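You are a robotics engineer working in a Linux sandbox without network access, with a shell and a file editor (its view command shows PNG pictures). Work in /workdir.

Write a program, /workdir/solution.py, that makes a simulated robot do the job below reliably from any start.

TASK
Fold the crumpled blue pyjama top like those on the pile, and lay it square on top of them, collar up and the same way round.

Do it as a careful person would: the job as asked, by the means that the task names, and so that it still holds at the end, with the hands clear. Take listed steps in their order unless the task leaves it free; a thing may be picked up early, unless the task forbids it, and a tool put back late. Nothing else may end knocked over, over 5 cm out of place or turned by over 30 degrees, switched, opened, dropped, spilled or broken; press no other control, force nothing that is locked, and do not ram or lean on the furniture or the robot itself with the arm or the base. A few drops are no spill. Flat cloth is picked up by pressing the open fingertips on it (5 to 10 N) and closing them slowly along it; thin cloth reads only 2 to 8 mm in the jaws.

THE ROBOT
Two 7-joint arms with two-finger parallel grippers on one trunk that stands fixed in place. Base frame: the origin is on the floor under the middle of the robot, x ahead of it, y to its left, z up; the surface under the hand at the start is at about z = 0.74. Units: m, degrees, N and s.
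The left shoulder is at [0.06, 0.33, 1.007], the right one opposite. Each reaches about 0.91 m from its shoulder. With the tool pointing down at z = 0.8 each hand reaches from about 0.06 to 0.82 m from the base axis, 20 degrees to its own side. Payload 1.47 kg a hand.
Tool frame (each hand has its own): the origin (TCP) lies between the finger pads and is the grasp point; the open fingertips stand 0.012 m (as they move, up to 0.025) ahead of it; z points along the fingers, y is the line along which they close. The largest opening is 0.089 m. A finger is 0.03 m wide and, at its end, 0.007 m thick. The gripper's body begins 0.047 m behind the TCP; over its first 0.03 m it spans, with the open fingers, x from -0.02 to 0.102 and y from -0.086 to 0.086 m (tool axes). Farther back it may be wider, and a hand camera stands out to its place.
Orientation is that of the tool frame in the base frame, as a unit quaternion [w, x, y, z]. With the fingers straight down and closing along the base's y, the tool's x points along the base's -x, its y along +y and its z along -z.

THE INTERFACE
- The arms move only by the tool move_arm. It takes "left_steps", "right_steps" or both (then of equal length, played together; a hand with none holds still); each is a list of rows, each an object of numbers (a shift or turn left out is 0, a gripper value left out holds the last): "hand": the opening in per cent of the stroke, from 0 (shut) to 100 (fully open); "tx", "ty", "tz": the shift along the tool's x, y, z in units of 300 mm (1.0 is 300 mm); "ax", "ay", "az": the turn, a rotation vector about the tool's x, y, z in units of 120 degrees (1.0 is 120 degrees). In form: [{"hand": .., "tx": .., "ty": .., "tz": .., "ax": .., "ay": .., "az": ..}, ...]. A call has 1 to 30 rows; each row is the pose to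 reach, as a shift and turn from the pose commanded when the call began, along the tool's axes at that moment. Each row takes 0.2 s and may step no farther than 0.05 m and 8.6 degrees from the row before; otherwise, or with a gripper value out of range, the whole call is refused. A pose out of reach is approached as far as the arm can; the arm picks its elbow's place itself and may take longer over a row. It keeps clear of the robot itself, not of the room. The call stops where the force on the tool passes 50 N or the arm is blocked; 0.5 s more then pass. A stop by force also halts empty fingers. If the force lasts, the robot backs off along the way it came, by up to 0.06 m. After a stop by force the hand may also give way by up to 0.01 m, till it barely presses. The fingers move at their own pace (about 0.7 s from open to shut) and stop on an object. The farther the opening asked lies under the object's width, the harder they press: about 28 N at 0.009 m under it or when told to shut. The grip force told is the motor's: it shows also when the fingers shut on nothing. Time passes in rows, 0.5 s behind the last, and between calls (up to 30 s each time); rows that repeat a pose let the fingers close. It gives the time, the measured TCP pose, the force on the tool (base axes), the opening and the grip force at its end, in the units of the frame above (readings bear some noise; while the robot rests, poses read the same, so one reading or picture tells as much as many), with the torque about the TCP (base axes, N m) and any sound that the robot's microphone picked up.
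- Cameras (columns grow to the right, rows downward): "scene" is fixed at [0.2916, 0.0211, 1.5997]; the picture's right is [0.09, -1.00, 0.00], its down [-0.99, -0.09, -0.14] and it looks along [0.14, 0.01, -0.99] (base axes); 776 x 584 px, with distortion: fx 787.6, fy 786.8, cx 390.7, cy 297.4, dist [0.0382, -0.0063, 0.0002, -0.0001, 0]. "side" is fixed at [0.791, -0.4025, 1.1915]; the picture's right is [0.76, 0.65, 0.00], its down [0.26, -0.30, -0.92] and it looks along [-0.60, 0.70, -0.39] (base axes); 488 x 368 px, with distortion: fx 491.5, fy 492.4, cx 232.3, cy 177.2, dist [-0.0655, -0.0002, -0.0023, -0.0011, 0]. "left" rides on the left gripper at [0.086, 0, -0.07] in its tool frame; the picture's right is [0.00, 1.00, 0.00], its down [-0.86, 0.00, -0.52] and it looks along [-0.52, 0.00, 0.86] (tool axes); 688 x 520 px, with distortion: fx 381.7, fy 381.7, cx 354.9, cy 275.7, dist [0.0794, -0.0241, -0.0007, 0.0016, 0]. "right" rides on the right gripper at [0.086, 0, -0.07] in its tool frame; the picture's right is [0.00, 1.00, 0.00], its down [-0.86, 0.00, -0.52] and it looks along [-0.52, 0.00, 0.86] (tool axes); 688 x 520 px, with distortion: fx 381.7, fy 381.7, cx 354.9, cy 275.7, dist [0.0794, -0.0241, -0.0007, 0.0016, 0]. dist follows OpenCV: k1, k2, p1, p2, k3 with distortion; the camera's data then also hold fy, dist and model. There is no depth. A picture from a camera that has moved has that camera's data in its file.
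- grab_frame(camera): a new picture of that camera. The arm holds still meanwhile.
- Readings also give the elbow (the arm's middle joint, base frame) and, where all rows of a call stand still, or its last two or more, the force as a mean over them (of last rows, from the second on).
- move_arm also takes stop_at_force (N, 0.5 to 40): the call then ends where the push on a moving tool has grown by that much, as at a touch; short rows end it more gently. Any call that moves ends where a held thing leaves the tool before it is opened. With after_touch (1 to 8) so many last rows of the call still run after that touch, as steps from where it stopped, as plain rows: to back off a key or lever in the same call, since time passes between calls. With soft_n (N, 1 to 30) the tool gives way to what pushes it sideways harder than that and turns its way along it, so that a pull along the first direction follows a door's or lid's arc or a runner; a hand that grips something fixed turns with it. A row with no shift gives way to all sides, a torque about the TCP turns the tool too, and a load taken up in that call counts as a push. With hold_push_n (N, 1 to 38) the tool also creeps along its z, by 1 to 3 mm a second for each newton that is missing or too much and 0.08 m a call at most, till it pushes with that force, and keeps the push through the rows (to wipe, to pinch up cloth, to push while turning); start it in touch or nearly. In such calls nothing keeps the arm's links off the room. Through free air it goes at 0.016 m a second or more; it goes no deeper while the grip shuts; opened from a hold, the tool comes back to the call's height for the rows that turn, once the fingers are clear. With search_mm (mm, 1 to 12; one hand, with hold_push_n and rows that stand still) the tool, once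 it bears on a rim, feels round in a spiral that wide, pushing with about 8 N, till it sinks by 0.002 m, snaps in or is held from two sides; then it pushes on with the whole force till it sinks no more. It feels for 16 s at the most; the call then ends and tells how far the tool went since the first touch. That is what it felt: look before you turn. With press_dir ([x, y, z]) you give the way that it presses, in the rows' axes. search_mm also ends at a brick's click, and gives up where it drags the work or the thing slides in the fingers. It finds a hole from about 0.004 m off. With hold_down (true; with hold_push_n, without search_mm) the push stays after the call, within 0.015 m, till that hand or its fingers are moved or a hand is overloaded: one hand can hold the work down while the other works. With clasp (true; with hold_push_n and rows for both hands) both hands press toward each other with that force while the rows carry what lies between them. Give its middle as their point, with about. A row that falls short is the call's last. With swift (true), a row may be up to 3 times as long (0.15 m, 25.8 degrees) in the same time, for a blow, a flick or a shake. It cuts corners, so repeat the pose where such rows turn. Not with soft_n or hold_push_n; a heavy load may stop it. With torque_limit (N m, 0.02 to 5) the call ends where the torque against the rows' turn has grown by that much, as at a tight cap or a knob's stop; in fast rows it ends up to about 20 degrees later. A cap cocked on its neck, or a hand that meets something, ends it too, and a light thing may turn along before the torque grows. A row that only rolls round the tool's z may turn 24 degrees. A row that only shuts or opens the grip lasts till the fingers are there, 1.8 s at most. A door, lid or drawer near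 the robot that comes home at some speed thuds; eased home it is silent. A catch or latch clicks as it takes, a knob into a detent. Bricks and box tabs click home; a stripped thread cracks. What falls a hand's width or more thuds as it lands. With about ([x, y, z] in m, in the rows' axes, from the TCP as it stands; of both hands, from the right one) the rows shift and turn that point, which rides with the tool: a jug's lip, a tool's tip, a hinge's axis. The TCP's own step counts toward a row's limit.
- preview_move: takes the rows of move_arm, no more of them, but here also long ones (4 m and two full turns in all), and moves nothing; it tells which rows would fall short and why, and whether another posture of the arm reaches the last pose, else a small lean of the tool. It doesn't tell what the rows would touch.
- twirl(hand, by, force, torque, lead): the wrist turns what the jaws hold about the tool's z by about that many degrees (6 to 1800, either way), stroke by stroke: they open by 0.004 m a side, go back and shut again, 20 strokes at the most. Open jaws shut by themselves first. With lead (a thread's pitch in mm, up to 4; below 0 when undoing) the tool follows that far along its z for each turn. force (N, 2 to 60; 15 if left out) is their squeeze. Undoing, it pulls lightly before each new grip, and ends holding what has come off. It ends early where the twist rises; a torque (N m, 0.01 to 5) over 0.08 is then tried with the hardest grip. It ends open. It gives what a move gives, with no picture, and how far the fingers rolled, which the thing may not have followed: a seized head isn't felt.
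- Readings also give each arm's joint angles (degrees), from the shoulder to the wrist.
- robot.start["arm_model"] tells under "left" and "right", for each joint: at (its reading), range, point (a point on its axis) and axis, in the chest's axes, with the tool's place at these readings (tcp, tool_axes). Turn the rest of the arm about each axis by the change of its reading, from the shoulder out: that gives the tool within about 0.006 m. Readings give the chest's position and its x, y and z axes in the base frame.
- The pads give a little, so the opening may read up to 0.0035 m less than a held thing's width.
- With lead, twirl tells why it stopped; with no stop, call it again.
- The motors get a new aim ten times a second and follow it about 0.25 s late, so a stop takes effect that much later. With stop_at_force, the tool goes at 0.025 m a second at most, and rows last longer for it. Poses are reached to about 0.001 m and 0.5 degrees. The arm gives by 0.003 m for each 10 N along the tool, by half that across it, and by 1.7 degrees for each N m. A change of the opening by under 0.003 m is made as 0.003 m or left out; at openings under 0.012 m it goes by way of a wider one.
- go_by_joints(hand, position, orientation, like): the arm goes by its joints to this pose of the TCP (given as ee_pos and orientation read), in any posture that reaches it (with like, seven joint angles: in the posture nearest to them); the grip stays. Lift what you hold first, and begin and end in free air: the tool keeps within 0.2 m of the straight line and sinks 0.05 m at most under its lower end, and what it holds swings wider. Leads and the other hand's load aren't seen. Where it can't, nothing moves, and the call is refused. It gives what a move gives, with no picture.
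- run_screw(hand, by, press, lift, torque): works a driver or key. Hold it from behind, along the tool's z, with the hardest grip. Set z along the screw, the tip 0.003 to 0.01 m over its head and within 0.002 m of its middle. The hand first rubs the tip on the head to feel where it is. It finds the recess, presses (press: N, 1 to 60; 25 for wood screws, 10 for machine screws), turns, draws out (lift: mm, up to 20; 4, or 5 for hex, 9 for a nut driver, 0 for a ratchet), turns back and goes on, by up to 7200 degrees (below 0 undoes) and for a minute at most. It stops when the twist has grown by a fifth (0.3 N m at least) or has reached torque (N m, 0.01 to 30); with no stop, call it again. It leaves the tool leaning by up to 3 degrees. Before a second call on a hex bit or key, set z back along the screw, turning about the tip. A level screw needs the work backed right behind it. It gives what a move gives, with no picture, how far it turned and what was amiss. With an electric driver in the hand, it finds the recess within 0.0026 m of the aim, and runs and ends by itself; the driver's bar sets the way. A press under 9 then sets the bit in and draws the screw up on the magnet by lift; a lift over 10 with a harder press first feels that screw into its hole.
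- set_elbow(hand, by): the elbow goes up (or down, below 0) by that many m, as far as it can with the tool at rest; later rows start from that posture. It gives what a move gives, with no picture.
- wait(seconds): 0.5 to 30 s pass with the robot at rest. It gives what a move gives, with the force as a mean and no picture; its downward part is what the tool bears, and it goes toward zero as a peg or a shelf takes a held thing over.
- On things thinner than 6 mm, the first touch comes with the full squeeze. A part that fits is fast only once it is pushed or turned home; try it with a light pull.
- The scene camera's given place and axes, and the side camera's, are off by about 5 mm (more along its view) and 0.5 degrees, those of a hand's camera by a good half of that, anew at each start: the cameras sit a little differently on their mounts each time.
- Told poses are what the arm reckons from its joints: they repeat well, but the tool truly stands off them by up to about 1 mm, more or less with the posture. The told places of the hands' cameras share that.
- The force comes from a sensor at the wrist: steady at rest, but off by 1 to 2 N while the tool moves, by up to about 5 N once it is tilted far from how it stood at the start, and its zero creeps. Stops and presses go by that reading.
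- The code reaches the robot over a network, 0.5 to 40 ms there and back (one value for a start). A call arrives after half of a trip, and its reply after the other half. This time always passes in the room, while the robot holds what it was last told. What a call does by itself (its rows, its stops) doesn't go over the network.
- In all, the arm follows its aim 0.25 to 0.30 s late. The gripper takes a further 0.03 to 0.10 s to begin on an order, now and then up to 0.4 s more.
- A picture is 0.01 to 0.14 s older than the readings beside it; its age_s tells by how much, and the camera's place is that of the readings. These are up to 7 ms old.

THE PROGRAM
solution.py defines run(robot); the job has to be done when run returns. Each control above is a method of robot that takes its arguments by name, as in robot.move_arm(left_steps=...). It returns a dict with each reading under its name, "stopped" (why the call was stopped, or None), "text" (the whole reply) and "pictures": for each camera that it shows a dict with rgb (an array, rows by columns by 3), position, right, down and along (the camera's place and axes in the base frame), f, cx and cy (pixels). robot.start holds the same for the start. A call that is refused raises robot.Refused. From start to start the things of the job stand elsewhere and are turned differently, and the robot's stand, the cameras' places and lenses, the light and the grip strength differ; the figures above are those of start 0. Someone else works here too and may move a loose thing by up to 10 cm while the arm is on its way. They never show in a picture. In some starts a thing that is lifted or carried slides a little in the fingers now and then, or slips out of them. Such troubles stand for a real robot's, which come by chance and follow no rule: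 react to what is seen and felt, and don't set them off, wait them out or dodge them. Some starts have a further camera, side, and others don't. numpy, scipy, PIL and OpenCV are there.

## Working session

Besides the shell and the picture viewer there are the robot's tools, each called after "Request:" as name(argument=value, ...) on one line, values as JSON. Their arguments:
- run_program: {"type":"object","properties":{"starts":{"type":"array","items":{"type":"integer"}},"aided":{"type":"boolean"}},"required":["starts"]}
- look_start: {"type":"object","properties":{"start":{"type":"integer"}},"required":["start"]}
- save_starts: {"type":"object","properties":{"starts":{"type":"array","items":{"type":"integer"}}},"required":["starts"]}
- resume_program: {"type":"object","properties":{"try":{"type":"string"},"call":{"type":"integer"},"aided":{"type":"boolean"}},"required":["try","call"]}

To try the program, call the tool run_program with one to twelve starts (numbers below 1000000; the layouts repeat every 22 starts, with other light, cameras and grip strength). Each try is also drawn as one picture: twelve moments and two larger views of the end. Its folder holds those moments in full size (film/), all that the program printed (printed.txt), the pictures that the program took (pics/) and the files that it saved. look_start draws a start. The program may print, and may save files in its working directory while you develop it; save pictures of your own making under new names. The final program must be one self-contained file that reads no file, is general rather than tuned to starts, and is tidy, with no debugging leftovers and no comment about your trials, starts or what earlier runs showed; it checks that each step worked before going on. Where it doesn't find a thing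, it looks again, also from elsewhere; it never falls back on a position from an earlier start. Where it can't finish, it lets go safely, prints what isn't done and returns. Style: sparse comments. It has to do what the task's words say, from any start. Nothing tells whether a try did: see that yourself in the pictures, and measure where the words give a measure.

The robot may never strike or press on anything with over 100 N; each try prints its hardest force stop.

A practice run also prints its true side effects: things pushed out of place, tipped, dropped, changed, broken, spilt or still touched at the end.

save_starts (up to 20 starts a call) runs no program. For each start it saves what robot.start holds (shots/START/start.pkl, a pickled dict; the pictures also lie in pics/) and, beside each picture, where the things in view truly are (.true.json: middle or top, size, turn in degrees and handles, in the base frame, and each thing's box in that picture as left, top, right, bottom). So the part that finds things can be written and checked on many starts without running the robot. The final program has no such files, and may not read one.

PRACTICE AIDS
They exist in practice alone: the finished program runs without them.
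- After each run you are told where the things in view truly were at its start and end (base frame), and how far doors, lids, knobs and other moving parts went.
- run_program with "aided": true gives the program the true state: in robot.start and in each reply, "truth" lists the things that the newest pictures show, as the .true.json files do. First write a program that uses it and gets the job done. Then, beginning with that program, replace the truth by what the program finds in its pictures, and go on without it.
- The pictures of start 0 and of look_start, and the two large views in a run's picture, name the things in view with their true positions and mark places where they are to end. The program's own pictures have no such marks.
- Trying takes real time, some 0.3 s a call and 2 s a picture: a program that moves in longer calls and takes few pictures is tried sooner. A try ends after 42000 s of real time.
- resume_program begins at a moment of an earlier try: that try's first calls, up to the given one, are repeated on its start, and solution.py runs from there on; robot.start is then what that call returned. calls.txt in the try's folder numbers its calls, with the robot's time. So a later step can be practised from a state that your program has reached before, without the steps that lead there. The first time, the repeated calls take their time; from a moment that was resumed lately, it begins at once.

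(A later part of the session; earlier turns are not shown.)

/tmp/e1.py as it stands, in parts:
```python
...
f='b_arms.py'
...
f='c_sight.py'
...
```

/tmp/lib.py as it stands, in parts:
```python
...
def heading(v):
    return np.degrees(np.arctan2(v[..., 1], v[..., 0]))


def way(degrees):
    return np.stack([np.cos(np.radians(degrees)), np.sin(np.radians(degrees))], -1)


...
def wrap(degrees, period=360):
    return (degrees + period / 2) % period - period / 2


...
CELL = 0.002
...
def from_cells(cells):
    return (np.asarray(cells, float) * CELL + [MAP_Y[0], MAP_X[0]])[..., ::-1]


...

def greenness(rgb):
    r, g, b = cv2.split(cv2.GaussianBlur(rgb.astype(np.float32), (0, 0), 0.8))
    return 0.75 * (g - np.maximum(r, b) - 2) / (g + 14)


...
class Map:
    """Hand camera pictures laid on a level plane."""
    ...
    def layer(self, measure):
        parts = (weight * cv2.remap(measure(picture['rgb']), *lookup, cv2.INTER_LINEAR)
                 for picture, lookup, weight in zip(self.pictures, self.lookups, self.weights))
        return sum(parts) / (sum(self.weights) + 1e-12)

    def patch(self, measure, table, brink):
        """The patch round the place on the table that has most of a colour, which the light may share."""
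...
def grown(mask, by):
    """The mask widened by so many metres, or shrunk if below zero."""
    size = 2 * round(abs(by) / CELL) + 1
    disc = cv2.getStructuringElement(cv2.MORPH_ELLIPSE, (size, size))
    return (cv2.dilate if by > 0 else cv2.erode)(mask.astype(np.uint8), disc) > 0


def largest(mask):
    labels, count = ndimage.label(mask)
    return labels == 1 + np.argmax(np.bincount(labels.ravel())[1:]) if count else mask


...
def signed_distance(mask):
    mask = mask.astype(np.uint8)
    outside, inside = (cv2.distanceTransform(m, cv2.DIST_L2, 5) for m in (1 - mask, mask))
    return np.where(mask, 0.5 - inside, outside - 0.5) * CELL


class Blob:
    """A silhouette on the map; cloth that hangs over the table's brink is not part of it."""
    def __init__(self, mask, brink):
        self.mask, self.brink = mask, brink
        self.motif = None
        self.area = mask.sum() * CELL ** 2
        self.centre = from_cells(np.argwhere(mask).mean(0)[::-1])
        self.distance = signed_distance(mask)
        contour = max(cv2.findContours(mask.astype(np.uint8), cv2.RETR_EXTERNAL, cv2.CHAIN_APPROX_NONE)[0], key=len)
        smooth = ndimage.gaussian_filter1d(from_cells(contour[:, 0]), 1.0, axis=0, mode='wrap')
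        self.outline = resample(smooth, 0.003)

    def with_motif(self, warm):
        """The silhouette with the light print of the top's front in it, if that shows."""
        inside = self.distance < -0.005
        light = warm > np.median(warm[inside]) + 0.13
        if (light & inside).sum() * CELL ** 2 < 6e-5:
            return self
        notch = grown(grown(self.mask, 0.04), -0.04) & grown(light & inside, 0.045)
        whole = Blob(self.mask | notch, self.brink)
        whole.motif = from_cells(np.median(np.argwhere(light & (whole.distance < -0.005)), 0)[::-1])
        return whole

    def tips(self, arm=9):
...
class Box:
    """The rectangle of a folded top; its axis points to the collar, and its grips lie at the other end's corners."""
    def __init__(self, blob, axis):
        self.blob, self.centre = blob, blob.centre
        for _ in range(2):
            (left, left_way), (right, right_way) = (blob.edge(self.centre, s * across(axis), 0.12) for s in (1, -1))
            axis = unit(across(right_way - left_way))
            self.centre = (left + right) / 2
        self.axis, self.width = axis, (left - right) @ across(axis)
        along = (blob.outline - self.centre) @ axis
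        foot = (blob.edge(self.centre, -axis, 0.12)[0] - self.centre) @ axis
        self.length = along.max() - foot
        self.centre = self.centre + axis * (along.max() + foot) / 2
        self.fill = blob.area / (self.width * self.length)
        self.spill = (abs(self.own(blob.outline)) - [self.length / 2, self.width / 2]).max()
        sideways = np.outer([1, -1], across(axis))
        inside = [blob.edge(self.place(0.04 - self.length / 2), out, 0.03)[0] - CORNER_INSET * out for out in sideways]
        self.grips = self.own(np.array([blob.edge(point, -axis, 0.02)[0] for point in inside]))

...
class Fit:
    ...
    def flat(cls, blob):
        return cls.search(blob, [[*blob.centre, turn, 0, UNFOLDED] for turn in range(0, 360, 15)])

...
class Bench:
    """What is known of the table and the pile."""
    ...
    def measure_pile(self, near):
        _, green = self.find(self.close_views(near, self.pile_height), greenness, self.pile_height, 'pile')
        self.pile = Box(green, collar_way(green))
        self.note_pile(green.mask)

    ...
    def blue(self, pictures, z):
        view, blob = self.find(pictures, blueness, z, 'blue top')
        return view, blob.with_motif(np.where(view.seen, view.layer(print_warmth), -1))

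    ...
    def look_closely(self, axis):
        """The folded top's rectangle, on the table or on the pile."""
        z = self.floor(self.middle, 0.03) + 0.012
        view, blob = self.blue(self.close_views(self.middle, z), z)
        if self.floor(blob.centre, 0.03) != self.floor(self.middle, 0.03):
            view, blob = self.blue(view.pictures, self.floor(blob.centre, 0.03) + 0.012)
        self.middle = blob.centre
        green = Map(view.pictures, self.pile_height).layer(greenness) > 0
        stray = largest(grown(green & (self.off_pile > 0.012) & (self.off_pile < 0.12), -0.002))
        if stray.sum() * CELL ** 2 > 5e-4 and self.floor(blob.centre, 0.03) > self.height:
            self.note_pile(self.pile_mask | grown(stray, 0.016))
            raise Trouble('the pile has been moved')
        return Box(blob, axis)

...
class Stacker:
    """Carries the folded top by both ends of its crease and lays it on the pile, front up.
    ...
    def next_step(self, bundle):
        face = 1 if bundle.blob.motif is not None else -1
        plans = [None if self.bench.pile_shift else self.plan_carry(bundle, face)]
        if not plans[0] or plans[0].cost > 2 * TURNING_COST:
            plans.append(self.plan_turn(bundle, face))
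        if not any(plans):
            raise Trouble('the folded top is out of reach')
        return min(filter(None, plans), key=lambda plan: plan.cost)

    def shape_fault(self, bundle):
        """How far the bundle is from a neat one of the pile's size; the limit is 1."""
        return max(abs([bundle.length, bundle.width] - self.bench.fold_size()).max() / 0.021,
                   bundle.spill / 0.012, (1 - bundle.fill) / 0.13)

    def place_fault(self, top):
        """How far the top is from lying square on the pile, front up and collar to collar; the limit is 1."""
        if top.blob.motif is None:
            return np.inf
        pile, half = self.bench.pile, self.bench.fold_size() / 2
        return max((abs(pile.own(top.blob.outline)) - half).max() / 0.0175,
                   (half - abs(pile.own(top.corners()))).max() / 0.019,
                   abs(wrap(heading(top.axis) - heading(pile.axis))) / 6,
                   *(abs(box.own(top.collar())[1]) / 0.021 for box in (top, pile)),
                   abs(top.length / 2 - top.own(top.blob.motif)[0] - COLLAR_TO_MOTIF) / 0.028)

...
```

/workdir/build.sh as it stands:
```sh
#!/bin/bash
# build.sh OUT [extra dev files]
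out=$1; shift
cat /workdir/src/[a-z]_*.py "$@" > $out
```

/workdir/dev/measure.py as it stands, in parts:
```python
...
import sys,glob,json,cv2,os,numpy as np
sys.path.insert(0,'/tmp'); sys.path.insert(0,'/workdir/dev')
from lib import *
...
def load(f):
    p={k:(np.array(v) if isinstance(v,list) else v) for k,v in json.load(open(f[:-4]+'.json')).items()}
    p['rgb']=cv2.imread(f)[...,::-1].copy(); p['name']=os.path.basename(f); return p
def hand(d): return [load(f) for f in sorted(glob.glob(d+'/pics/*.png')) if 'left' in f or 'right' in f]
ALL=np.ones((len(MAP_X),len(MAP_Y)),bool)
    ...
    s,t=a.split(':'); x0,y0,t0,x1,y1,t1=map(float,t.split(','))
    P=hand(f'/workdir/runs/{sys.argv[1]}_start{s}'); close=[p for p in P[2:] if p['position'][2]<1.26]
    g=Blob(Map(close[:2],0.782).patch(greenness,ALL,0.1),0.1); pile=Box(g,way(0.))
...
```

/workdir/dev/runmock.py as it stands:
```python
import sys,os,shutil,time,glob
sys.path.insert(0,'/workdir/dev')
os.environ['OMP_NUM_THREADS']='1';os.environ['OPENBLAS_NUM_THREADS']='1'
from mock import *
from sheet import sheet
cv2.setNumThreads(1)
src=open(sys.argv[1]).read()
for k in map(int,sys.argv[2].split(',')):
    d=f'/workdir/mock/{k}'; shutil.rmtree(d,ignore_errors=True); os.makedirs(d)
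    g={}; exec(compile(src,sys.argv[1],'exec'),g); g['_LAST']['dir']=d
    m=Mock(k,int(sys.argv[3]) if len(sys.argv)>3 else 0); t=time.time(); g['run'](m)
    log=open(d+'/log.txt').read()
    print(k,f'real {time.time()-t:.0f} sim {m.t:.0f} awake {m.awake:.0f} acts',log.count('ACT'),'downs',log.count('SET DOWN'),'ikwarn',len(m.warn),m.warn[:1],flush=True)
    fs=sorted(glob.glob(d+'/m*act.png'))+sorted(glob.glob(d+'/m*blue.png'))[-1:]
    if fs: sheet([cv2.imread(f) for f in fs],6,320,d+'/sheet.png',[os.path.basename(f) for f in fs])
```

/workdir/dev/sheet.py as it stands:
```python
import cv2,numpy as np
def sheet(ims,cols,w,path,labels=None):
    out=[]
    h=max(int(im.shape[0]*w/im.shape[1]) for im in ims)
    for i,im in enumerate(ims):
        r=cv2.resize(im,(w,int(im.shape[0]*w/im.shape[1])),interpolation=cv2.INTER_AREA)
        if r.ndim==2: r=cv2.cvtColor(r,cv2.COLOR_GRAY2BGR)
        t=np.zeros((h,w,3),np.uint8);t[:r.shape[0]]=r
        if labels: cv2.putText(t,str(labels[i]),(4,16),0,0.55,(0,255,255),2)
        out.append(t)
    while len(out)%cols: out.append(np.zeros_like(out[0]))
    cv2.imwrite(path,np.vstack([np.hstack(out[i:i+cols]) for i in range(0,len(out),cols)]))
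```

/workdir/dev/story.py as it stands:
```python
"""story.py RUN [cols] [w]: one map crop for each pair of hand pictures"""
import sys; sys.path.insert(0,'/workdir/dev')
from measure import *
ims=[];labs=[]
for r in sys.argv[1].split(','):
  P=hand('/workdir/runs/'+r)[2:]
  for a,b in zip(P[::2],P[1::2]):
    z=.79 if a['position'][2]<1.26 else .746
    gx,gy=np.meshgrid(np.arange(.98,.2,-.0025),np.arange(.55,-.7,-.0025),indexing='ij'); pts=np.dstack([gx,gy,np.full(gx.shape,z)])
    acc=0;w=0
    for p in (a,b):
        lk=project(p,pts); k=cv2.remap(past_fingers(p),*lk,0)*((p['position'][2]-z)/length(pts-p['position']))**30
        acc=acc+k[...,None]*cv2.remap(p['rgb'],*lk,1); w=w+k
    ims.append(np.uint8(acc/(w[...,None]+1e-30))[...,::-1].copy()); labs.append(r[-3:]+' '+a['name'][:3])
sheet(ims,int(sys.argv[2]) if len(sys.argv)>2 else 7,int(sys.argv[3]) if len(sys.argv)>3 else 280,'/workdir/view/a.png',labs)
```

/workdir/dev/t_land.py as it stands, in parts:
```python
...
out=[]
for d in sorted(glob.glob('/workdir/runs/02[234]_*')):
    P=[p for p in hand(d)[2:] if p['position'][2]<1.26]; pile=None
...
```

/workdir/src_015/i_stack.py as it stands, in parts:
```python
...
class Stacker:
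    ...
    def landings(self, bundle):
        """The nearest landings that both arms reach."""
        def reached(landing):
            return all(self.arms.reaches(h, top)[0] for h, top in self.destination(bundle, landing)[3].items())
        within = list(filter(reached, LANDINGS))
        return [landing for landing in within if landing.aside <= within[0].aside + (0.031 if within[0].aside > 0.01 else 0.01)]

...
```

View /workdir/view/a.png

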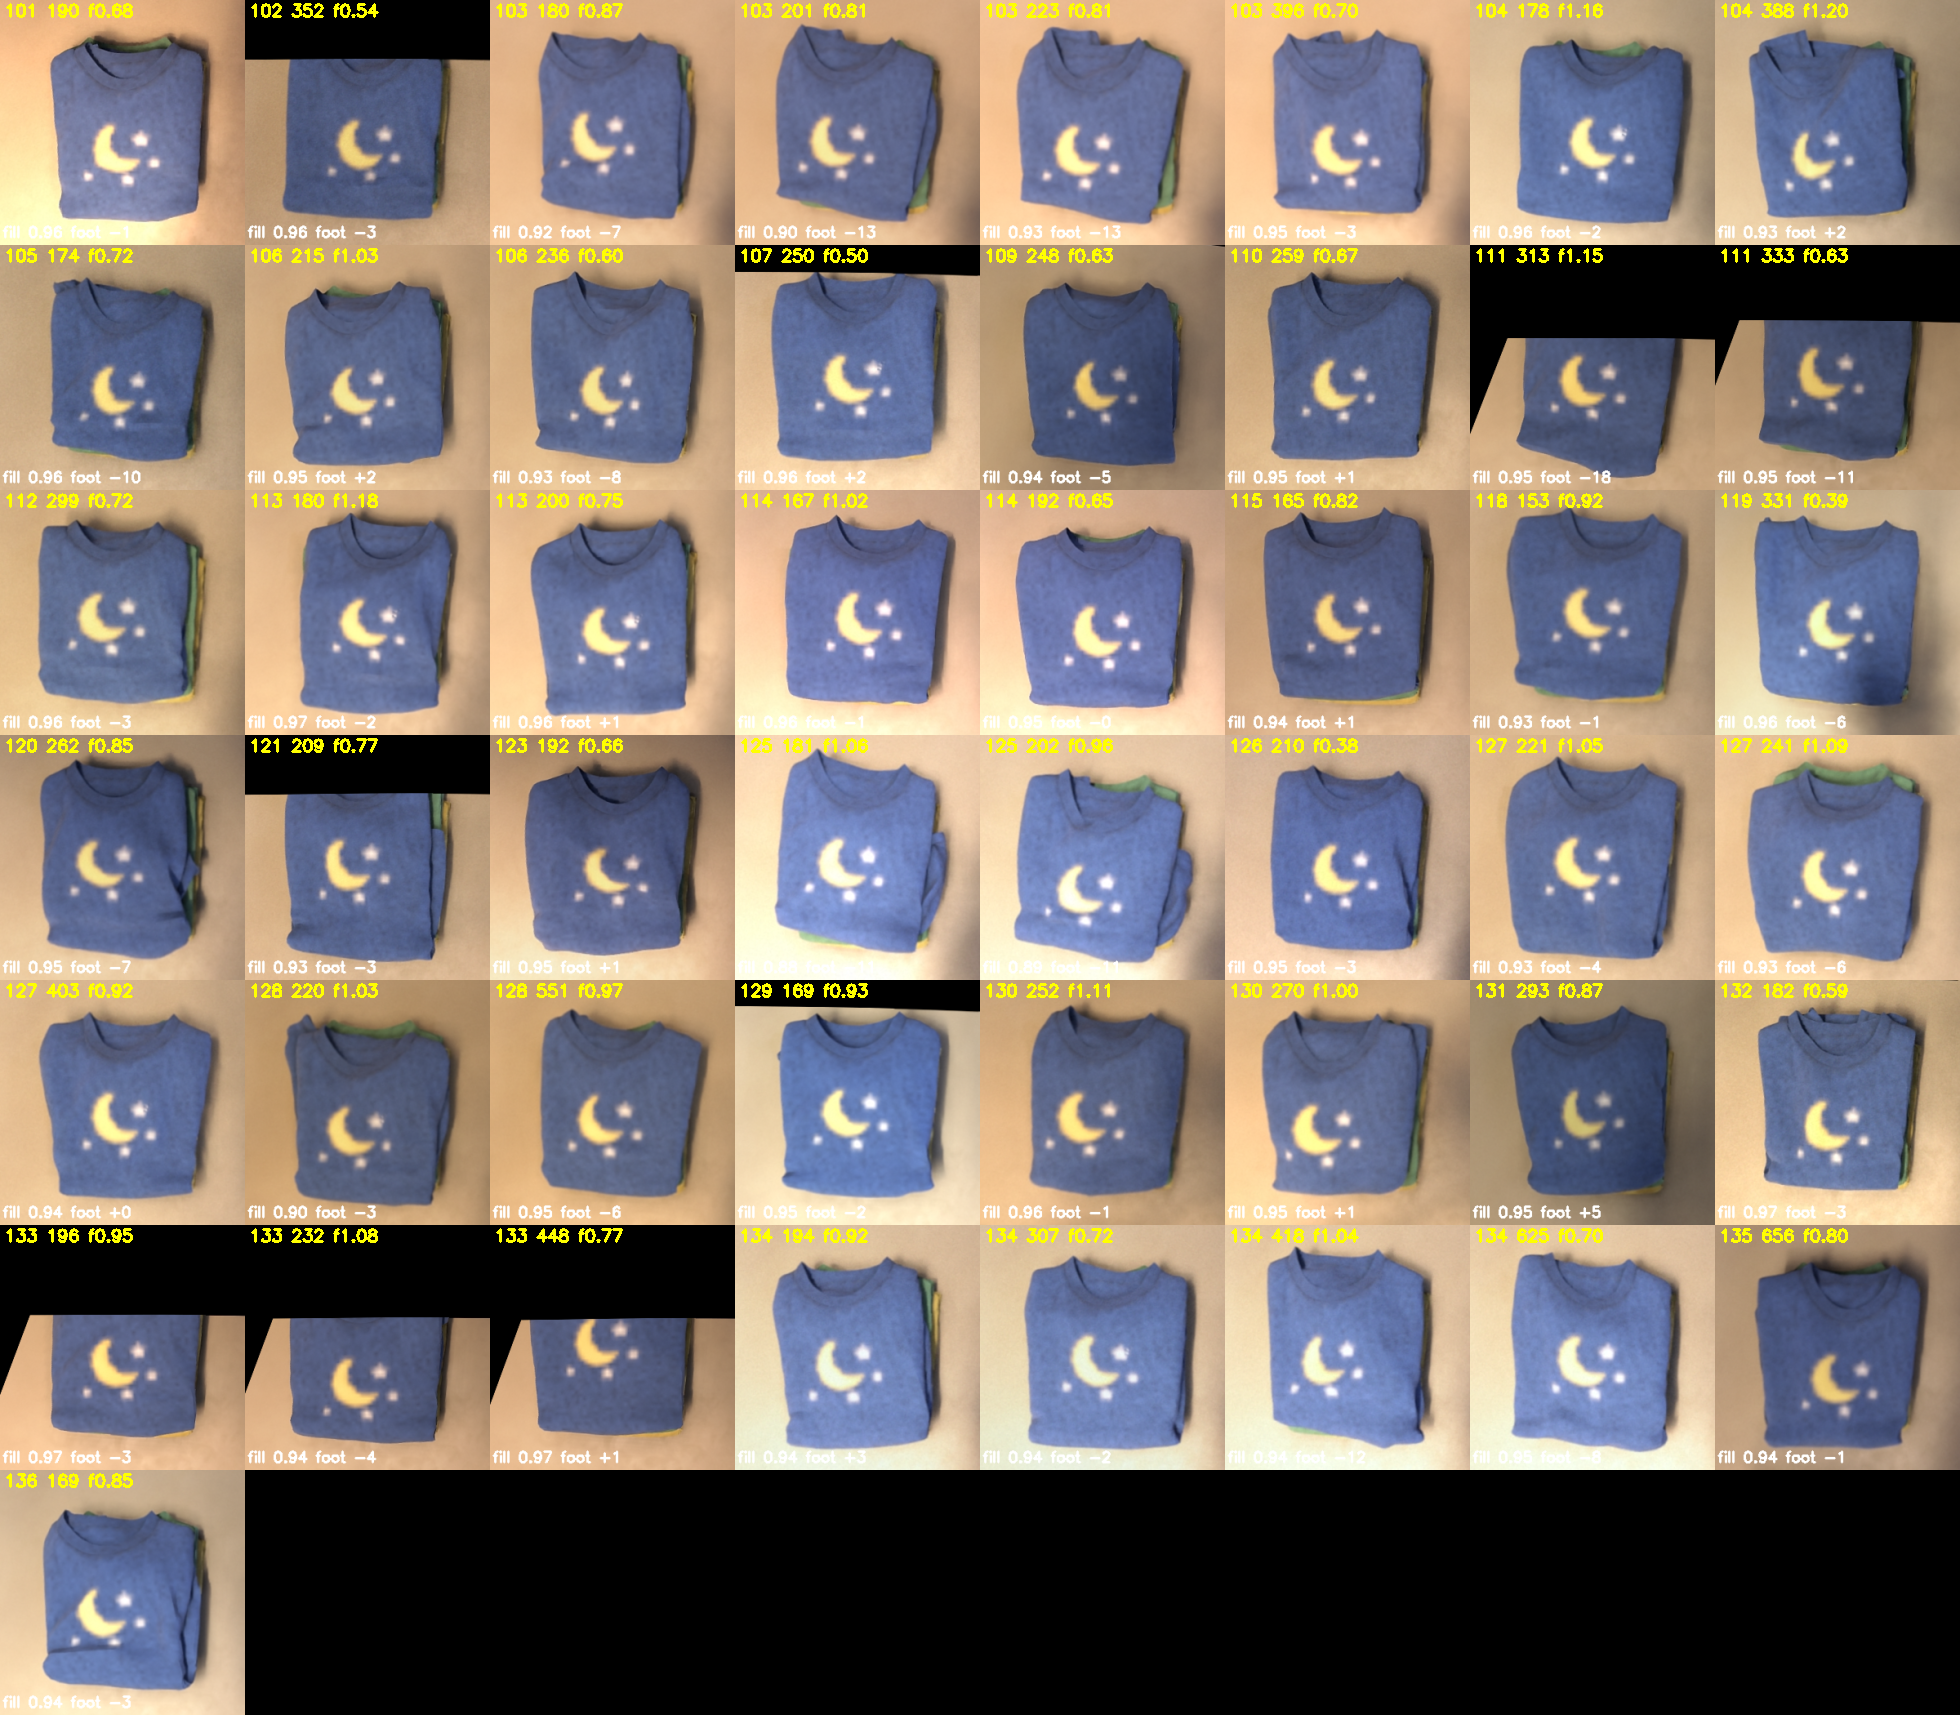

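```bash
cd /workdir && grep -n -B8 "FOUND" runs/022_start111/log.txt | grep -v truth | tail -n 32 | cut -c1-190; echo; grep -n -B6 "FOUND" runs/022_start102/log.txt | grep -v truth | tail -n 8 | cut -c1-190; python - <<'E'
import sys; sys.path.insert(0,'/workdir/dev')
from measure import *
d='/workdir/runs/024_start127/pics/'
v=Map([load(d+'339_left.png'),load(d+'340_right.png')],.754); b=Blob(v.patch(blueness,ALL,.1),.1); w=np.where(v.seen,v.layer(print_warmth),-1); b2=b.with_motif(w)
inside=b.distance<-.005; print(b2.motif, np.median(w[inside]), ((w>np.median(w[inside])+.13)&inside).sum()*CELL**2)
fs=[f for f in sorted(glob.glob(d+'*.png')) if 325<int(os.path.basename(f)[:3])<390]
sheet([cv2.imread(f)[30:380,130:580] for f in fs],5,390,'/workdir/view/a.png',[os.path.basename(f) for f in fs])
E
```

```text
292-   #238 533.6s r7080 move5 R [0.433, -0.17, 1.099] F[-0.2, -0.6, 0.6] g88.8 q[5, -19, 20, 115, -5, 77, 26] 
293:FOUND pile pics 2 z 0.780 area 0.0353 centre [0.553, -0.063] long [0.25]
--
304-   #246 548.5s r7180 move5 L [0.668, 0.278, 0.771] F[-4.8, -2.4, 6.9] g8.1 q[6, 56, 1, 62, -9, 79, 18] R [0.521, 0.249, 0.77] F[4.5, -0.8, 3.5] g7.8 q[49, 52, 2, 82, 6, 18, 7] 
305-   #247 553.3s r7298 move21 L [0.708, 0.017, 1.027] F[-0.5, 0.2, 0.0] g6.7 q[25, 41, -3, 53, 12, 70, 110] R [0.714, -0.124, 1.03] F[0.0, 0.1, 0.4] g7.0 q[2, 43, 17, 49, 8, 81, -107] 
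306-   #248 555.8s r7371 move8 L [0.454, -0.001, 0.829] F[-0.2, -0.2, 0.3] g6.7 q[40, 11, 0, 135, 10, 13, 120] R [0.46, -0.141, 0.828] F[0.5, -0.2, 1.0] g7.0 q[0, 2, 24, 145, 46, 19, -138] 
307-   #249 558.5s r7421 move6 L [0.394, -0.004, 0.928] F[-0.2, 0.1, -0.1] g25.5 q[45, -8, 0, 139, 0, 29, 134] R [0.404, -0.143, 0.921] F[-0.1, -0.6, 0.8] g25.9 q[-3, -19, 25, 145, 32, 47, -
308-   #250 561.7s r7431 move13 L [0.46, 0.35, 1.185] F[-0.1, -0.7, 0.3] g25.5 q[45, -14, -39, 91, -8, 99, 5] 
309-   #251 565.7s r7442 move17 R [0.421, 0.047, 1.109] F[-0.3, 0.0, 0.9] g88.8 q[-39, -43, 70, 108, 26, 62, 27] 
310-   #253 568.7s r7450 go_b0 R [0.46, -0.349, 1.185] F[0.1, -0.6, 0.3] g88.8 q[-2, -10, 0, 92, 0, 98, -2] 
311-   #254 570.3s r7455 move5 R [0.429, -0.169, 1.111] F[-0.3, -0.6, 0.2] g88.8 q[5, -19, 20, 113, -5, 79, 25] 
312:FOUND blue top pics 2 z 0.792 area 0.0385 centre [0.55, -0.057] long [0.263]
--
326-   #265 582.3s r7628 move5 L [0.478, 0.001, 0.814] F[-3.1, -0.1, 5.5] g7.8 q[22, 18, 13, 126, 25, 23, -67] R [0.479, -0.138, 0.813] F[-2.6, -1.6, 6.3] g7.8 q[0, 12, 17, 132, 27, 36, 75] 
327-   #266 586.0s r7738 move12 L [0.729, -0.009, 1.035] F[-0.3, 0.0, 0.1] g7.8 q[16, 41, 10, 56, 12, 59, -72] R [0.712, -0.142, 1.037] F[0.0, -0.5, 0.2] g7.0 q[1, 39, 12, 55, 17, 79, 99] 
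328-   #267 589.0s r7825 move8 L [0.475, -0.001, 0.826] F[-0.7, -0.1, 0.4] g7.8 q[16, 15, 20, 130, 26, 16, -79] R [0.445, -0.139, 0.828] F[0.4, 0.3, 0.6] g7.0 q[4, 0, 19, 147, 49, 21, 71] 
329-   #268 591.8s r7867 move6 L [0.445, 0.0, 0.926] F[-0.4, -0.1, 0.3] g26.3 q[15, -1, 21, 132, 25, 31, -73] R [0.417, -0.138, 0.927] F[-0.2, -0.5, 0.7] g26.3 q[-2, -18, 23, 145, 35, 44, 88
330-   #269 595.8s r7877 move13 L [0.459, 0.35, 1.184] F[-0.4, 0.1, 0.5] g26.3 q[-7, -11, 4, 92, 0, 98, -3] 
331-   #270 599.8s r7887 move13 R [0.425, 0.039, 1.108] F[-0.6, 0.0, 0.8] g88.8 q[2, -10, 47, 110, -17, 58, 58] 
332-   #272 602.6s r7895 go_b0 R [0.46, -0.349, 1.184] F[0.0, -0.4, 0.2] g88.8 q[-4, -10, 1, 92, 0, 98, -2] 
333-   #273 605.0s r7902 move5 R [0.434, -0.178, 1.112] F[-0.3, -0.3, 0.3] g88.8 q[3, -18, 20, 112, -5, 80, 24] 
334:FOUND blue top pics 2 z 0.792 area 0.0380 centre [0.547, -0.071] long [0.27]
--
348-   #284 616.9s r8099 move5 L [0.487, 0.001, 0.812] F[-3.1, 0.7, 5.1] g8.1 q[16, 21, 17, 122, 23, 28, -78] R [0.462, -0.138, 0.813] F[-4.4, -1.4, 8.7] g7.8 q[-1, 8, 21, 138, 31, 30, 83] 
349-   #285 620.7s r8211 move12 L [0.734, 0.01, 1.032] F[-0.1, -0.1, -0.2] g7.8 q[13, 42, 13, 56, 11, 60, -70] R [0.718, -0.126, 1.032] F[0.1, -0.5, 0.2] g7.0 q[1, 39, 15, 56, 12, 75, 99] 
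350-   #286 623.6s r8313 move8 L [0.479, 0.006, 0.828] F[-0.6, 0.2, 0.5] g7.8 q[13, 15, 23, 131, 24, 15, -76] R [0.459, -0.134, 0.826] F[0.1, -0.2, 0.7] g7.0 q[0, 2, 23, 145, 43, 19, 73] 
351-   #287 626.4s r8355 move6 L [0.419, 0.004, 0.926] F[-0.6, 0.3, 0.3] g26.6 q[13, -6, 26, 137, 27, 30, -70] R [0.403, -0.136, 0.925] F[-0.1, -0.6, 0.4] g27.4 q[-5, -19, 27, 144, 31, 48, 9
352-   #288 629.6s r8363 move13 L [0.458, 0.352, 1.185] F[-0.3, 0.2, 0.3] g26.6 q[-15, -11, 9, 93, 2, 97, -4] 
353-   #289 633.0s r8371 move13 R [0.433, 0.046, 1.109] F[-0.6, 0.0, 0.6] g88.8 q[0, -8, 50, 108, -19, 59, 58] 
354-   #291 635.8s r8380 go_b0 R [0.46, -0.35, 1.185] F[-0.2, -0.6, 0.1] g88.8 q[-2, -10, 0, 92, 0, 98, -2] 
355-   #292 637.4s r8383 move5 R [0.441, -0.17, 1.112] F[-0.1, -0.7, 0.4] g88.8 q[5, -18, 19, 113, -5, 78, 25] 
356:FOUND blue top pics 2 z 0.792 area 0.0366 centre [0.56, -0.063] long [0.26]

--
391-   #302 648.9s r8790 move7 L [0.5, -0.055, 0.832] F[-0.1, -1.1, -1.3] g7.2 q[59, 24, -14, 115, -40, 28, 167] R [0.505, -0.184, 0.827] F[1.7, -0.7, 0.8] g6.4 q[-10, 7, 26, 140, 47, 21, 66
392-   #303 650.9s r8843 move6 L [0.44, -0.056, 0.931] F[-0.8, -1.3, -1.0] g26.4 q[64, 7, -11, 120, -37, 43, 164] R [0.444, -0.186, 0.927] F[1.6, -0.6, 0.3] g26.4 q[-14, -20, 27, 147, 45, 41
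393-   #304 654.1s r8853 move13 L [0.461, 0.351, 1.185] F[-1.0, -0.7, -0.7] g26.4 q[64, -20, -51, 91, -15, 101, 11] 
394-   #305 657.5s r8862 move14 R [0.466, -0.0, 1.109] F[0.9, 0.1, 1.2] g88.7 q[-13, -15, 53, 112, -9, 53, 46] 
395-   #307 659.4s r8869 go_b0 R [0.461, -0.35, 1.185] F[0.4, -1.0, 0.8] g88.7 q[-2, -10, 0, 92, 0, 98, -2] 
396-   #308 661.6s r8876 move4 R [0.471, -0.218, 1.11] F[0.6, 0.2, 1.0] g88.7 q[2, -22, 14, 119, -3, 68, 16] 
397:FOUND blue top pics 2 z 0.792 area 0.0380 centre [0.591, -0.106] long [0.263]
[0.566 0.242] -0.23095477058406189 7.2e-05
```

View /workdir/view/a.png

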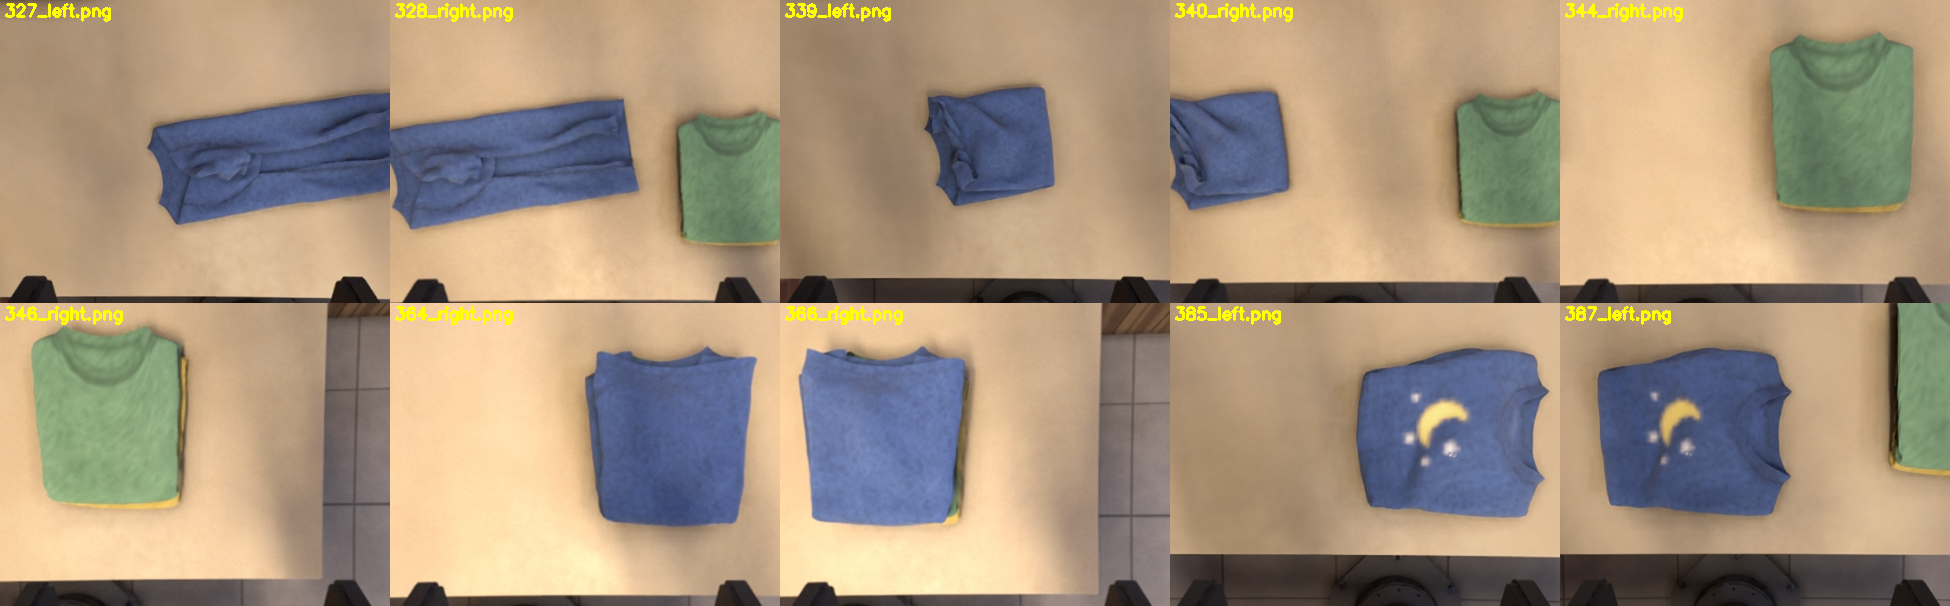

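```bash
cd /workdir && cat > dev/t_green.py <<'E'
import sys; sys.path.insert(0,'/workdir/dev')
from measure import *
def green2(rgb):
    r, g, b = cv2.split(cv2.GaussianBlur(rgb.astype(np.float32), (0, 0), 0.8))
    return 0.75 * (g - np.maximum(r, b) - 2) / (g + 14) - np.maximum(r - 200, 0) / 1000
for d in sorted(glob.glob('/workdir/runs/02[234]_*'))[int(sys.argv[1])::2]:
    P=[p for p in hand(d)[2:] if p['position'][2]<1.26]; pile=None; o=[]; strays=[]; areas=[]
    for a,b in zip(P[::2],P[1::2]):
        V=Map([a,b],.782); g=V.patch(greenness,ALL,.1); v=Map([a,b],.794); m=v.patch(blueness,ALL,.1)
        bl=Blob(m,.1) if m.sum()*CELL**2>.02 else None
        mid=(a['position'][1]+b['position'][1])/2
        if g.sum()*CELL**2>.03 and not (grown(g,.004)&~v.seen).any() and (bl is None or abs(bl.centre[1]-mid)>abs(Blob(g,.1).centre[1]-mid)):
            pile=g; g2=V.patch(green2,ALL,.1); r=V.layer(lambda im:np.float32(im[...,0]))[grown(g,-.006)]
            o.append((round(g2.sum()/g.sum(),3),int(np.percentile(r,99)),round(float(np.percentile(V.layer(green2)[grown(g,-.006)],2)),3))); continue
        if bl:
            w=np.where(v.seen,v.layer(print_warmth),-1); ins=bl.distance<-.005
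            areas.append(round(((w>np.median(w[ins])+.13)&ins).sum()*CELL**2*1e4,1))
            if pile is not None and pile.flat[np.argmin(bl.distance)]:
                off=signed_distance(pile); f=lambda L:round(largest(grown((L>0)&(off>.012)&(off<.12),-.002)).sum()*CELL**2*1e4,1)
                strays.append((f(V.layer(greenness)),f(V.layer(green2)-0.02)))
    print(d[-3:],'pile',min(o),max(x[1] for x in o),min(x[2] for x in o),'stray',[s for s in strays if max(s)>0],'motif',areas,flush=True)
E
(timeout 560 python dev/t_green.py 0 > /tmp/g0.txt & timeout 560 python dev/t_green.py 1 > /tmp/g1.txt; wait); sort /tmp/g0.txt /tmp/g1.txt | sed 's/np.float64//g'
```

```text
101 pile ((0.997), 185, 0.042) 189 0.041 stray [] motif [(26.0)]
102 pile ((1.0), 121, 0.088) 123 0.088 stray [] motif [(28.6)]
103 pile ((1.0), 139, 0.061) 153 0.061 stray [] motif [(26.2), (27.4), (27.1), (21.5), (27.8), (24.2)]
104 pile ((1.0), 123, 0.09) 129 0.09 stray [] motif [(29.2), (26.4), (23.0), (26.2), (24.7), (25.3)]
105 pile ((1.0), 111, 0.106) 112 0.098 stray [] motif [(26.5)]
106 pile ((1.0), 139, 0.085) 142 0.085 stray [] motif [(25.5), (24.4)]
107 pile ((1.0), 136, 0.083) 141 0.083 stray [] motif [(26.7)]
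108 pile ((1.0), 103, 0.092) 119 0.089 stray [] motif [(26.0), (28.4), (27.9)]
109 pile ((1.0), 107, 0.1) 114 0.074 stray [] motif [(27.2), (26.9)]
110 pile ((1.0), 123, 0.094) 135 0.094 stray [] motif [(23.7), (26.1)]
111 pile ((1.0), 97, 0.085) 98 0.085 stray [] motif [(26.4), (31.0), (30.4)]
112 pile ((1.0), 133, 0.092) 138 0.092 stray [] motif [(28.4)]
113 pile ((1.0), 136, 0.084) 137 0.084 stray [] motif [(28.2), (27.9)]
114 pile ((0.999), 158, 0.062) 158 0.062 stray [] motif [(30.9), (27.7)]
115 pile ((1.0), 114, 0.077) 120 0.077 stray [] motif [(27.6)]
116 pile ((1.0), 130, 0.099) 134 0.099 stray [] motif [(26.5), (28.8)]
117 pile ((1.0), 125, 0.096) 125 0.096 stray [] motif []
118 pile ((1.0), 117, 0.103) 121 0.103 stray [] motif [(29.4)]
119 pile ((0.997), 171, 0.103) 171 0.103 stray [((1.0), (0.0))] motif [(0.0), (29.0), (29.3)]
120 pile ((1.0), 127, 0.078) 142 0.078 stray [] motif [(25.3)]
121 pile ((1.0), 117, 0.098) 128 0.098 stray [] motif [(30.4), (31.5)]
122 pile ((1.0), 128, 0.058) 134 0.058 stray [] motif []
123 pile ((1.0), 149, 0.069) 158 0.069 stray [] motif [(26.7)]
124 pile ((1.0), 117, 0.05) 124 0.05 stray [] motif [(27.6)]
125 pile ((0.999), 163, 0.103) 170 0.099 stray [((6.8), (3.4))] motif [(26.2), (25.3), (24.1)]
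126 pile ((1.0), 123, 0.092) 144 0.086 stray [] motif [(28.7), (28.2)]
127 pile ((1.0), 142, 0.1) 147 0.099 stray [((0.3), (0.1))] motif [(26.0), (28.8), (28.8), (28.4), (0.0), (24.2), (28.3)]
128 pile ((1.0), 121, 0.075) 133 0.074 stray [] motif [(26.9), (26.6), (26.7), (26.6), (27.7), (27.4), (27.2)]
129 pile ((1.0), 132, 0.103) 137 0.103 stray [] motif [(26.8)]
130 pile ((1.0), 125, 0.085) 151 0.079 stray [] motif [(31.2), (28.2), (25.7)]
131 pile ((1.0), 98, 0.108) 109 0.101 stray [] motif [(27.3), (26.2)]
132 pile ((1.0), 129, 0.103) 139 0.102 stray [] motif [(23.5), (27.9)]
133 pile ((1.0), 114, 0.069) 125 0.068 stray [] motif [(29.2), (27.3), (29.5), (21.7)]
134 pile ((0.997), 182, 0.105) 182 0.102 stray [((5.6), (0.0)), ((30.4), (0.0)), ((29.9), (0.0)), ((13.6), (0.0))] motif [(25.6), (27.2), (22.7), (22.2), (25.6)]
135 pile ((1.0), 104, 0.099) 105 0.092 stray [] motif [(29.2), (29.5), (28.3), (27.6), (29.4)]
136 pile ((1.0), 134, 0.087) 138 0.079 stray [] motif [(26.1)]
```

```bash
cd /workdir && python - <<'E'
def sub(f,a,b):
    s=open('src/'+f).read(); assert s.count(a)==1,(f,a,s.count(a)); open('src/'+f,'w').write(s.replace(a,b))
sub('c_sight.py','''def greenness(rgb):
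''','''def greenness(rgb):
    """How green the colour is; a glaring surface whose red is clipped doesn't count."""
''')
sub('c_sight.py','return 0.75 * (g - np.maximum(r, b) - 2) / (g + 14)\n','return 0.75 * (g - np.maximum(r, b) - 2) / (g + 14) - np.maximum(r - 200, 0) / 1000\n')
sub('e_eyes.py','.layer(greenness) > 0\n','.layer(greenness) > 0.02\n')
sub('c_sight.py','        self.motif = None\n','        self.motif, self.motif_area = None, 0.0\n')
sub('c_sight.py','''        if (light & inside).sum() * CELL ** 2 < 6e-5:
''','''        area = (light & inside).sum() * CELL ** 2
        if area < 6e-5:
''')
sub('c_sight.py','''        whole.motif = from_cells(np.median(np.argwhere(light & (whole.distance < -0.005)), 0)[::-1])
''','''        whole.motif = from_cells(np.median(np.argwhere(light & (whole.distance < -0.005)), 0)[::-1])
        whole.motif_area = area
''')
sub('c_sight.py','''        self.blob, self.centre = blob, blob.centre
        for _ in range(2):''','''        self.blob, self.centre, self.front_up = blob, blob.centre, blob.motif_area > 6e-4
        for _ in range(2):''')
sub('i_stack.py','face = 1 if bundle.blob.motif is not None else -1','face = 1 if bundle.front_up else -1')
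sub('i_stack.py','        if top.blob.motif is None:\n','        if not top.front_up:\n')
sub('i_stack.py','abs(wrap(heading(top.axis) - heading(pile.axis))) / 6,\n','abs(wrap(heading(top.axis) - heading(pile.axis))) / 6, (1 - top.fill) / 0.09,\n')
E
./build.sh /tmp/lib.py; diff -r src_024 src
cat > dev/t_replay.py <<'E'
"""The program's own look_closely and faults on the saved landings."""
import sys; sys.path.insert(0,'/workdir/dev')
from measure import *
for s,pile,tops in ((134,('288','290'),(('307','310'),)),(134,('399','401'),(('418','421'),)),(134,('590','592'),(('625','627'),)),(125,('163','165'),(('181','183'),('202','204'))),
                    (127,('344','346'),(('364','366'),('403','405'))),(128,('534','536'),(('551','553'),))):
    d=f'/workdir/runs/024_start{s}/pics/'
    def get(ns):
        fs=[f for f in sorted(glob.glob(d+'*_right.png')) if os.path.basename(f)[:3]>=ns[0]][:2]; return [load(f) for f in fs]
    b=Bench(None,None); b.edge=.3; b.pile_height=.782
    b.close_views=lambda *a:get(pile); b.measure_pile(None); st=Stacker(None,b,None)
    for t in tops:
        b.close_views=lambda *a:get(t); b.middle=b.pile.centre
        top=b.look_closely(b.pile.axis); print(s,t[0],top.front_up,round(st.shape_fault(top),2),round(st.place_fault(top),2))
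d='/workdir/runs/024_start127/pics/'; b=Bench(None,None); b.edge=.3
print('127 on the table, front up:',Box(b.blue([load(d+'339_left.png'),load(d+'340_right.png')],.754)[1],way(90.)).front_up)
E
python dev/t_replay.py; python dev/story.py 023_start122 8 245
```

```text
diff -r src_024/c_sight.py src/c_sight.py
52a53
>     """How green the colour is; a glaring surface whose red is clipped doesn't count."""
54c55
<     return 0.75 * (g - np.maximum(r, b) - 2) / (g + 14)
---
>     return 0.75 * (g - np.maximum(r, b) - 2) / (g + 14) - np.maximum(r - 200, 0) / 1000
138c139
<         self.motif = None
---
>         self.motif, self.motif_area = None, 0.0
150c151,152
<         if (light & inside).sum() * CELL ** 2 < 6e-5:
---
>         area = (light & inside).sum() * CELL ** 2
>         if area < 6e-5:
154a157
>         whole.motif_area = area
205c208
<         self.blob, self.centre = blob, blob.centre
---
>         self.blob, self.centre, self.front_up = blob, blob.centre, blob.motif_area > 6e-4
diff -r src_024/e_eyes.py src/e_eyes.py
198c198
<         green = Map(view.pictures, self.pile_height).layer(greenness) > 0
---
>         green = Map(view.pictures, self.pile_height).layer(greenness) > 0.02
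diff -r src_024/i_stack.py src/i_stack.py
130c130
<         face = 1 if bundle.blob.motif is not None else -1
---
>         face = 1 if bundle.front_up else -1
145c145
<         if top.blob.motif is None:
---
>         if not top.front_up:
150c150
<                    abs(wrap(heading(top.axis) - heading(pile.axis))) / 6,
---
>                    abs(wrap(heading(top.axis) - heading(pile.axis))) / 6, (1 - top.fill) / 0.09,
134 307 True 0.48 0.71
134 418 True 1.04 0.66
134 625 True 0.61 0.7
125 181 True 0.93 1.35
125 202 True 0.86 1.24
127 364 False 0.64 inf
127 403 True 0.7 0.92
128 551 True 0.45 1.0
127 on the table, front up: False
```

View /workdir/view/a.png

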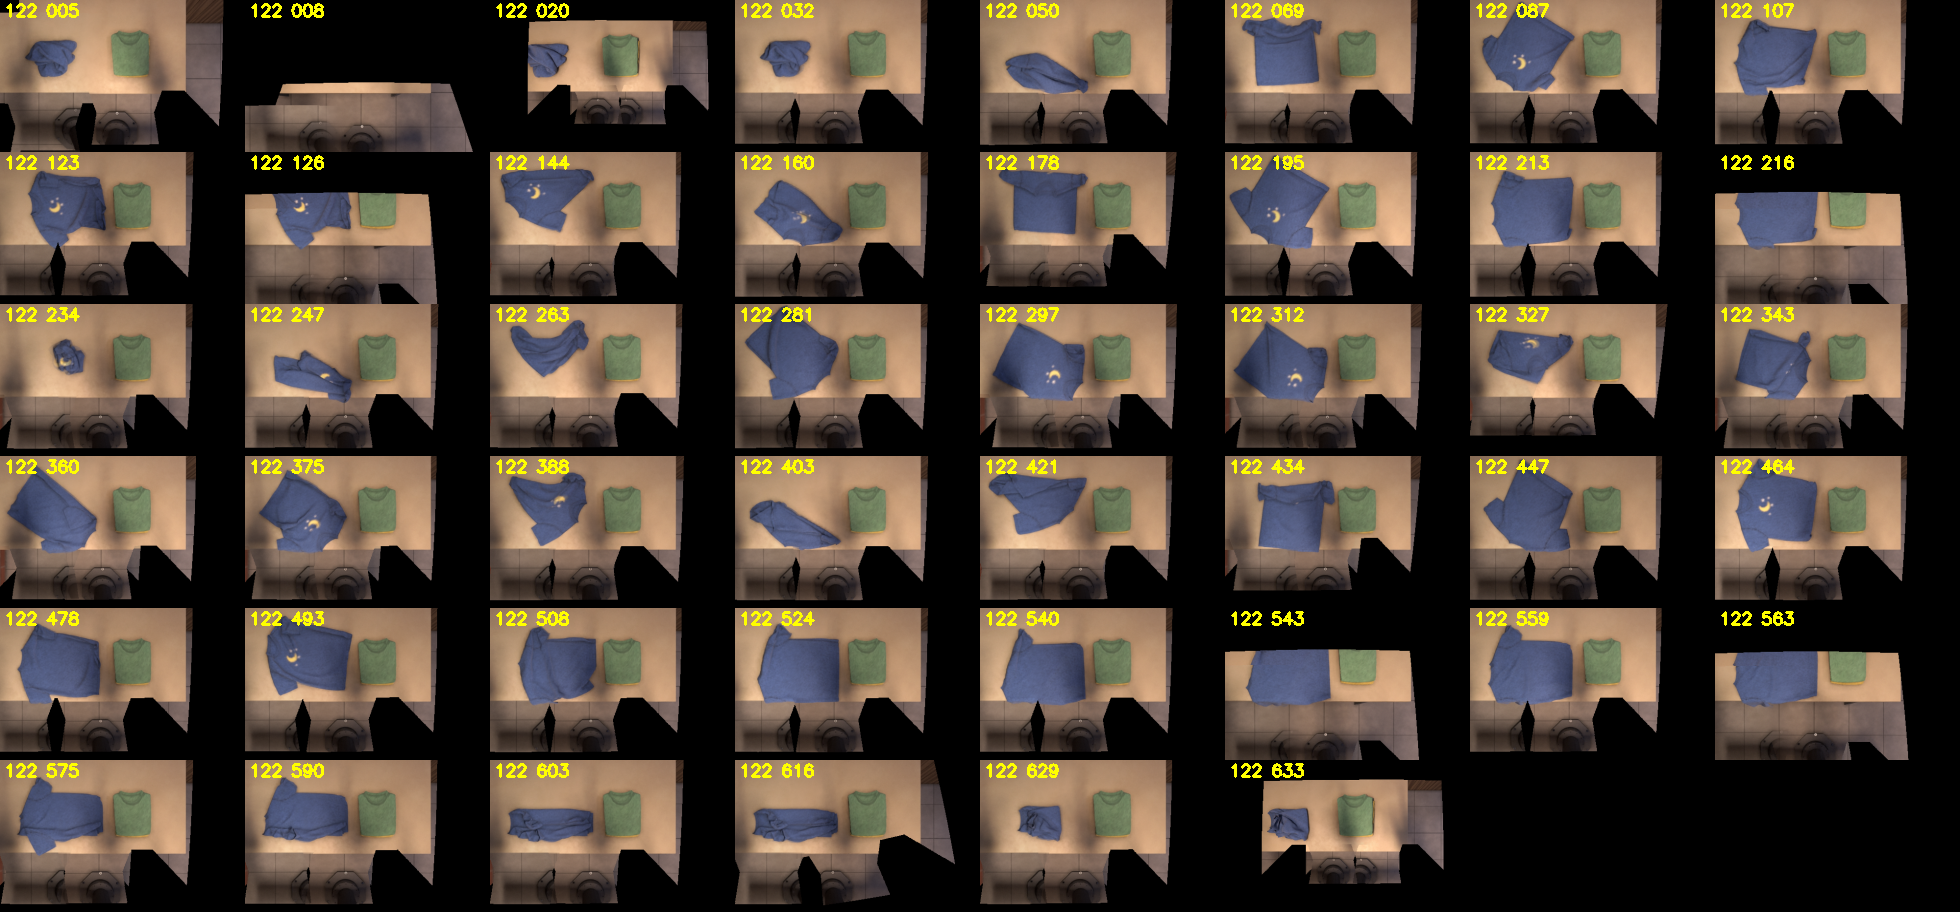

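```bash
cd /workdir && ./build.sh solution.py && cp -r src src_025 && cp solution.py solution_025.py && (FLAT=1 timeout 60 python dev/runmock.py solution.py 4 2>&1 | tail -3); python -c "
ns={}; exec(open('solution.py').read(),ns); print('run' in ns)"
```

```text
    g={}; exec(compile(src,sys.argv[1],'exec'),g); g['_LAST']['dir']=d
                                                   ~^^^^^^^^^
KeyError: '_LAST'
True
```

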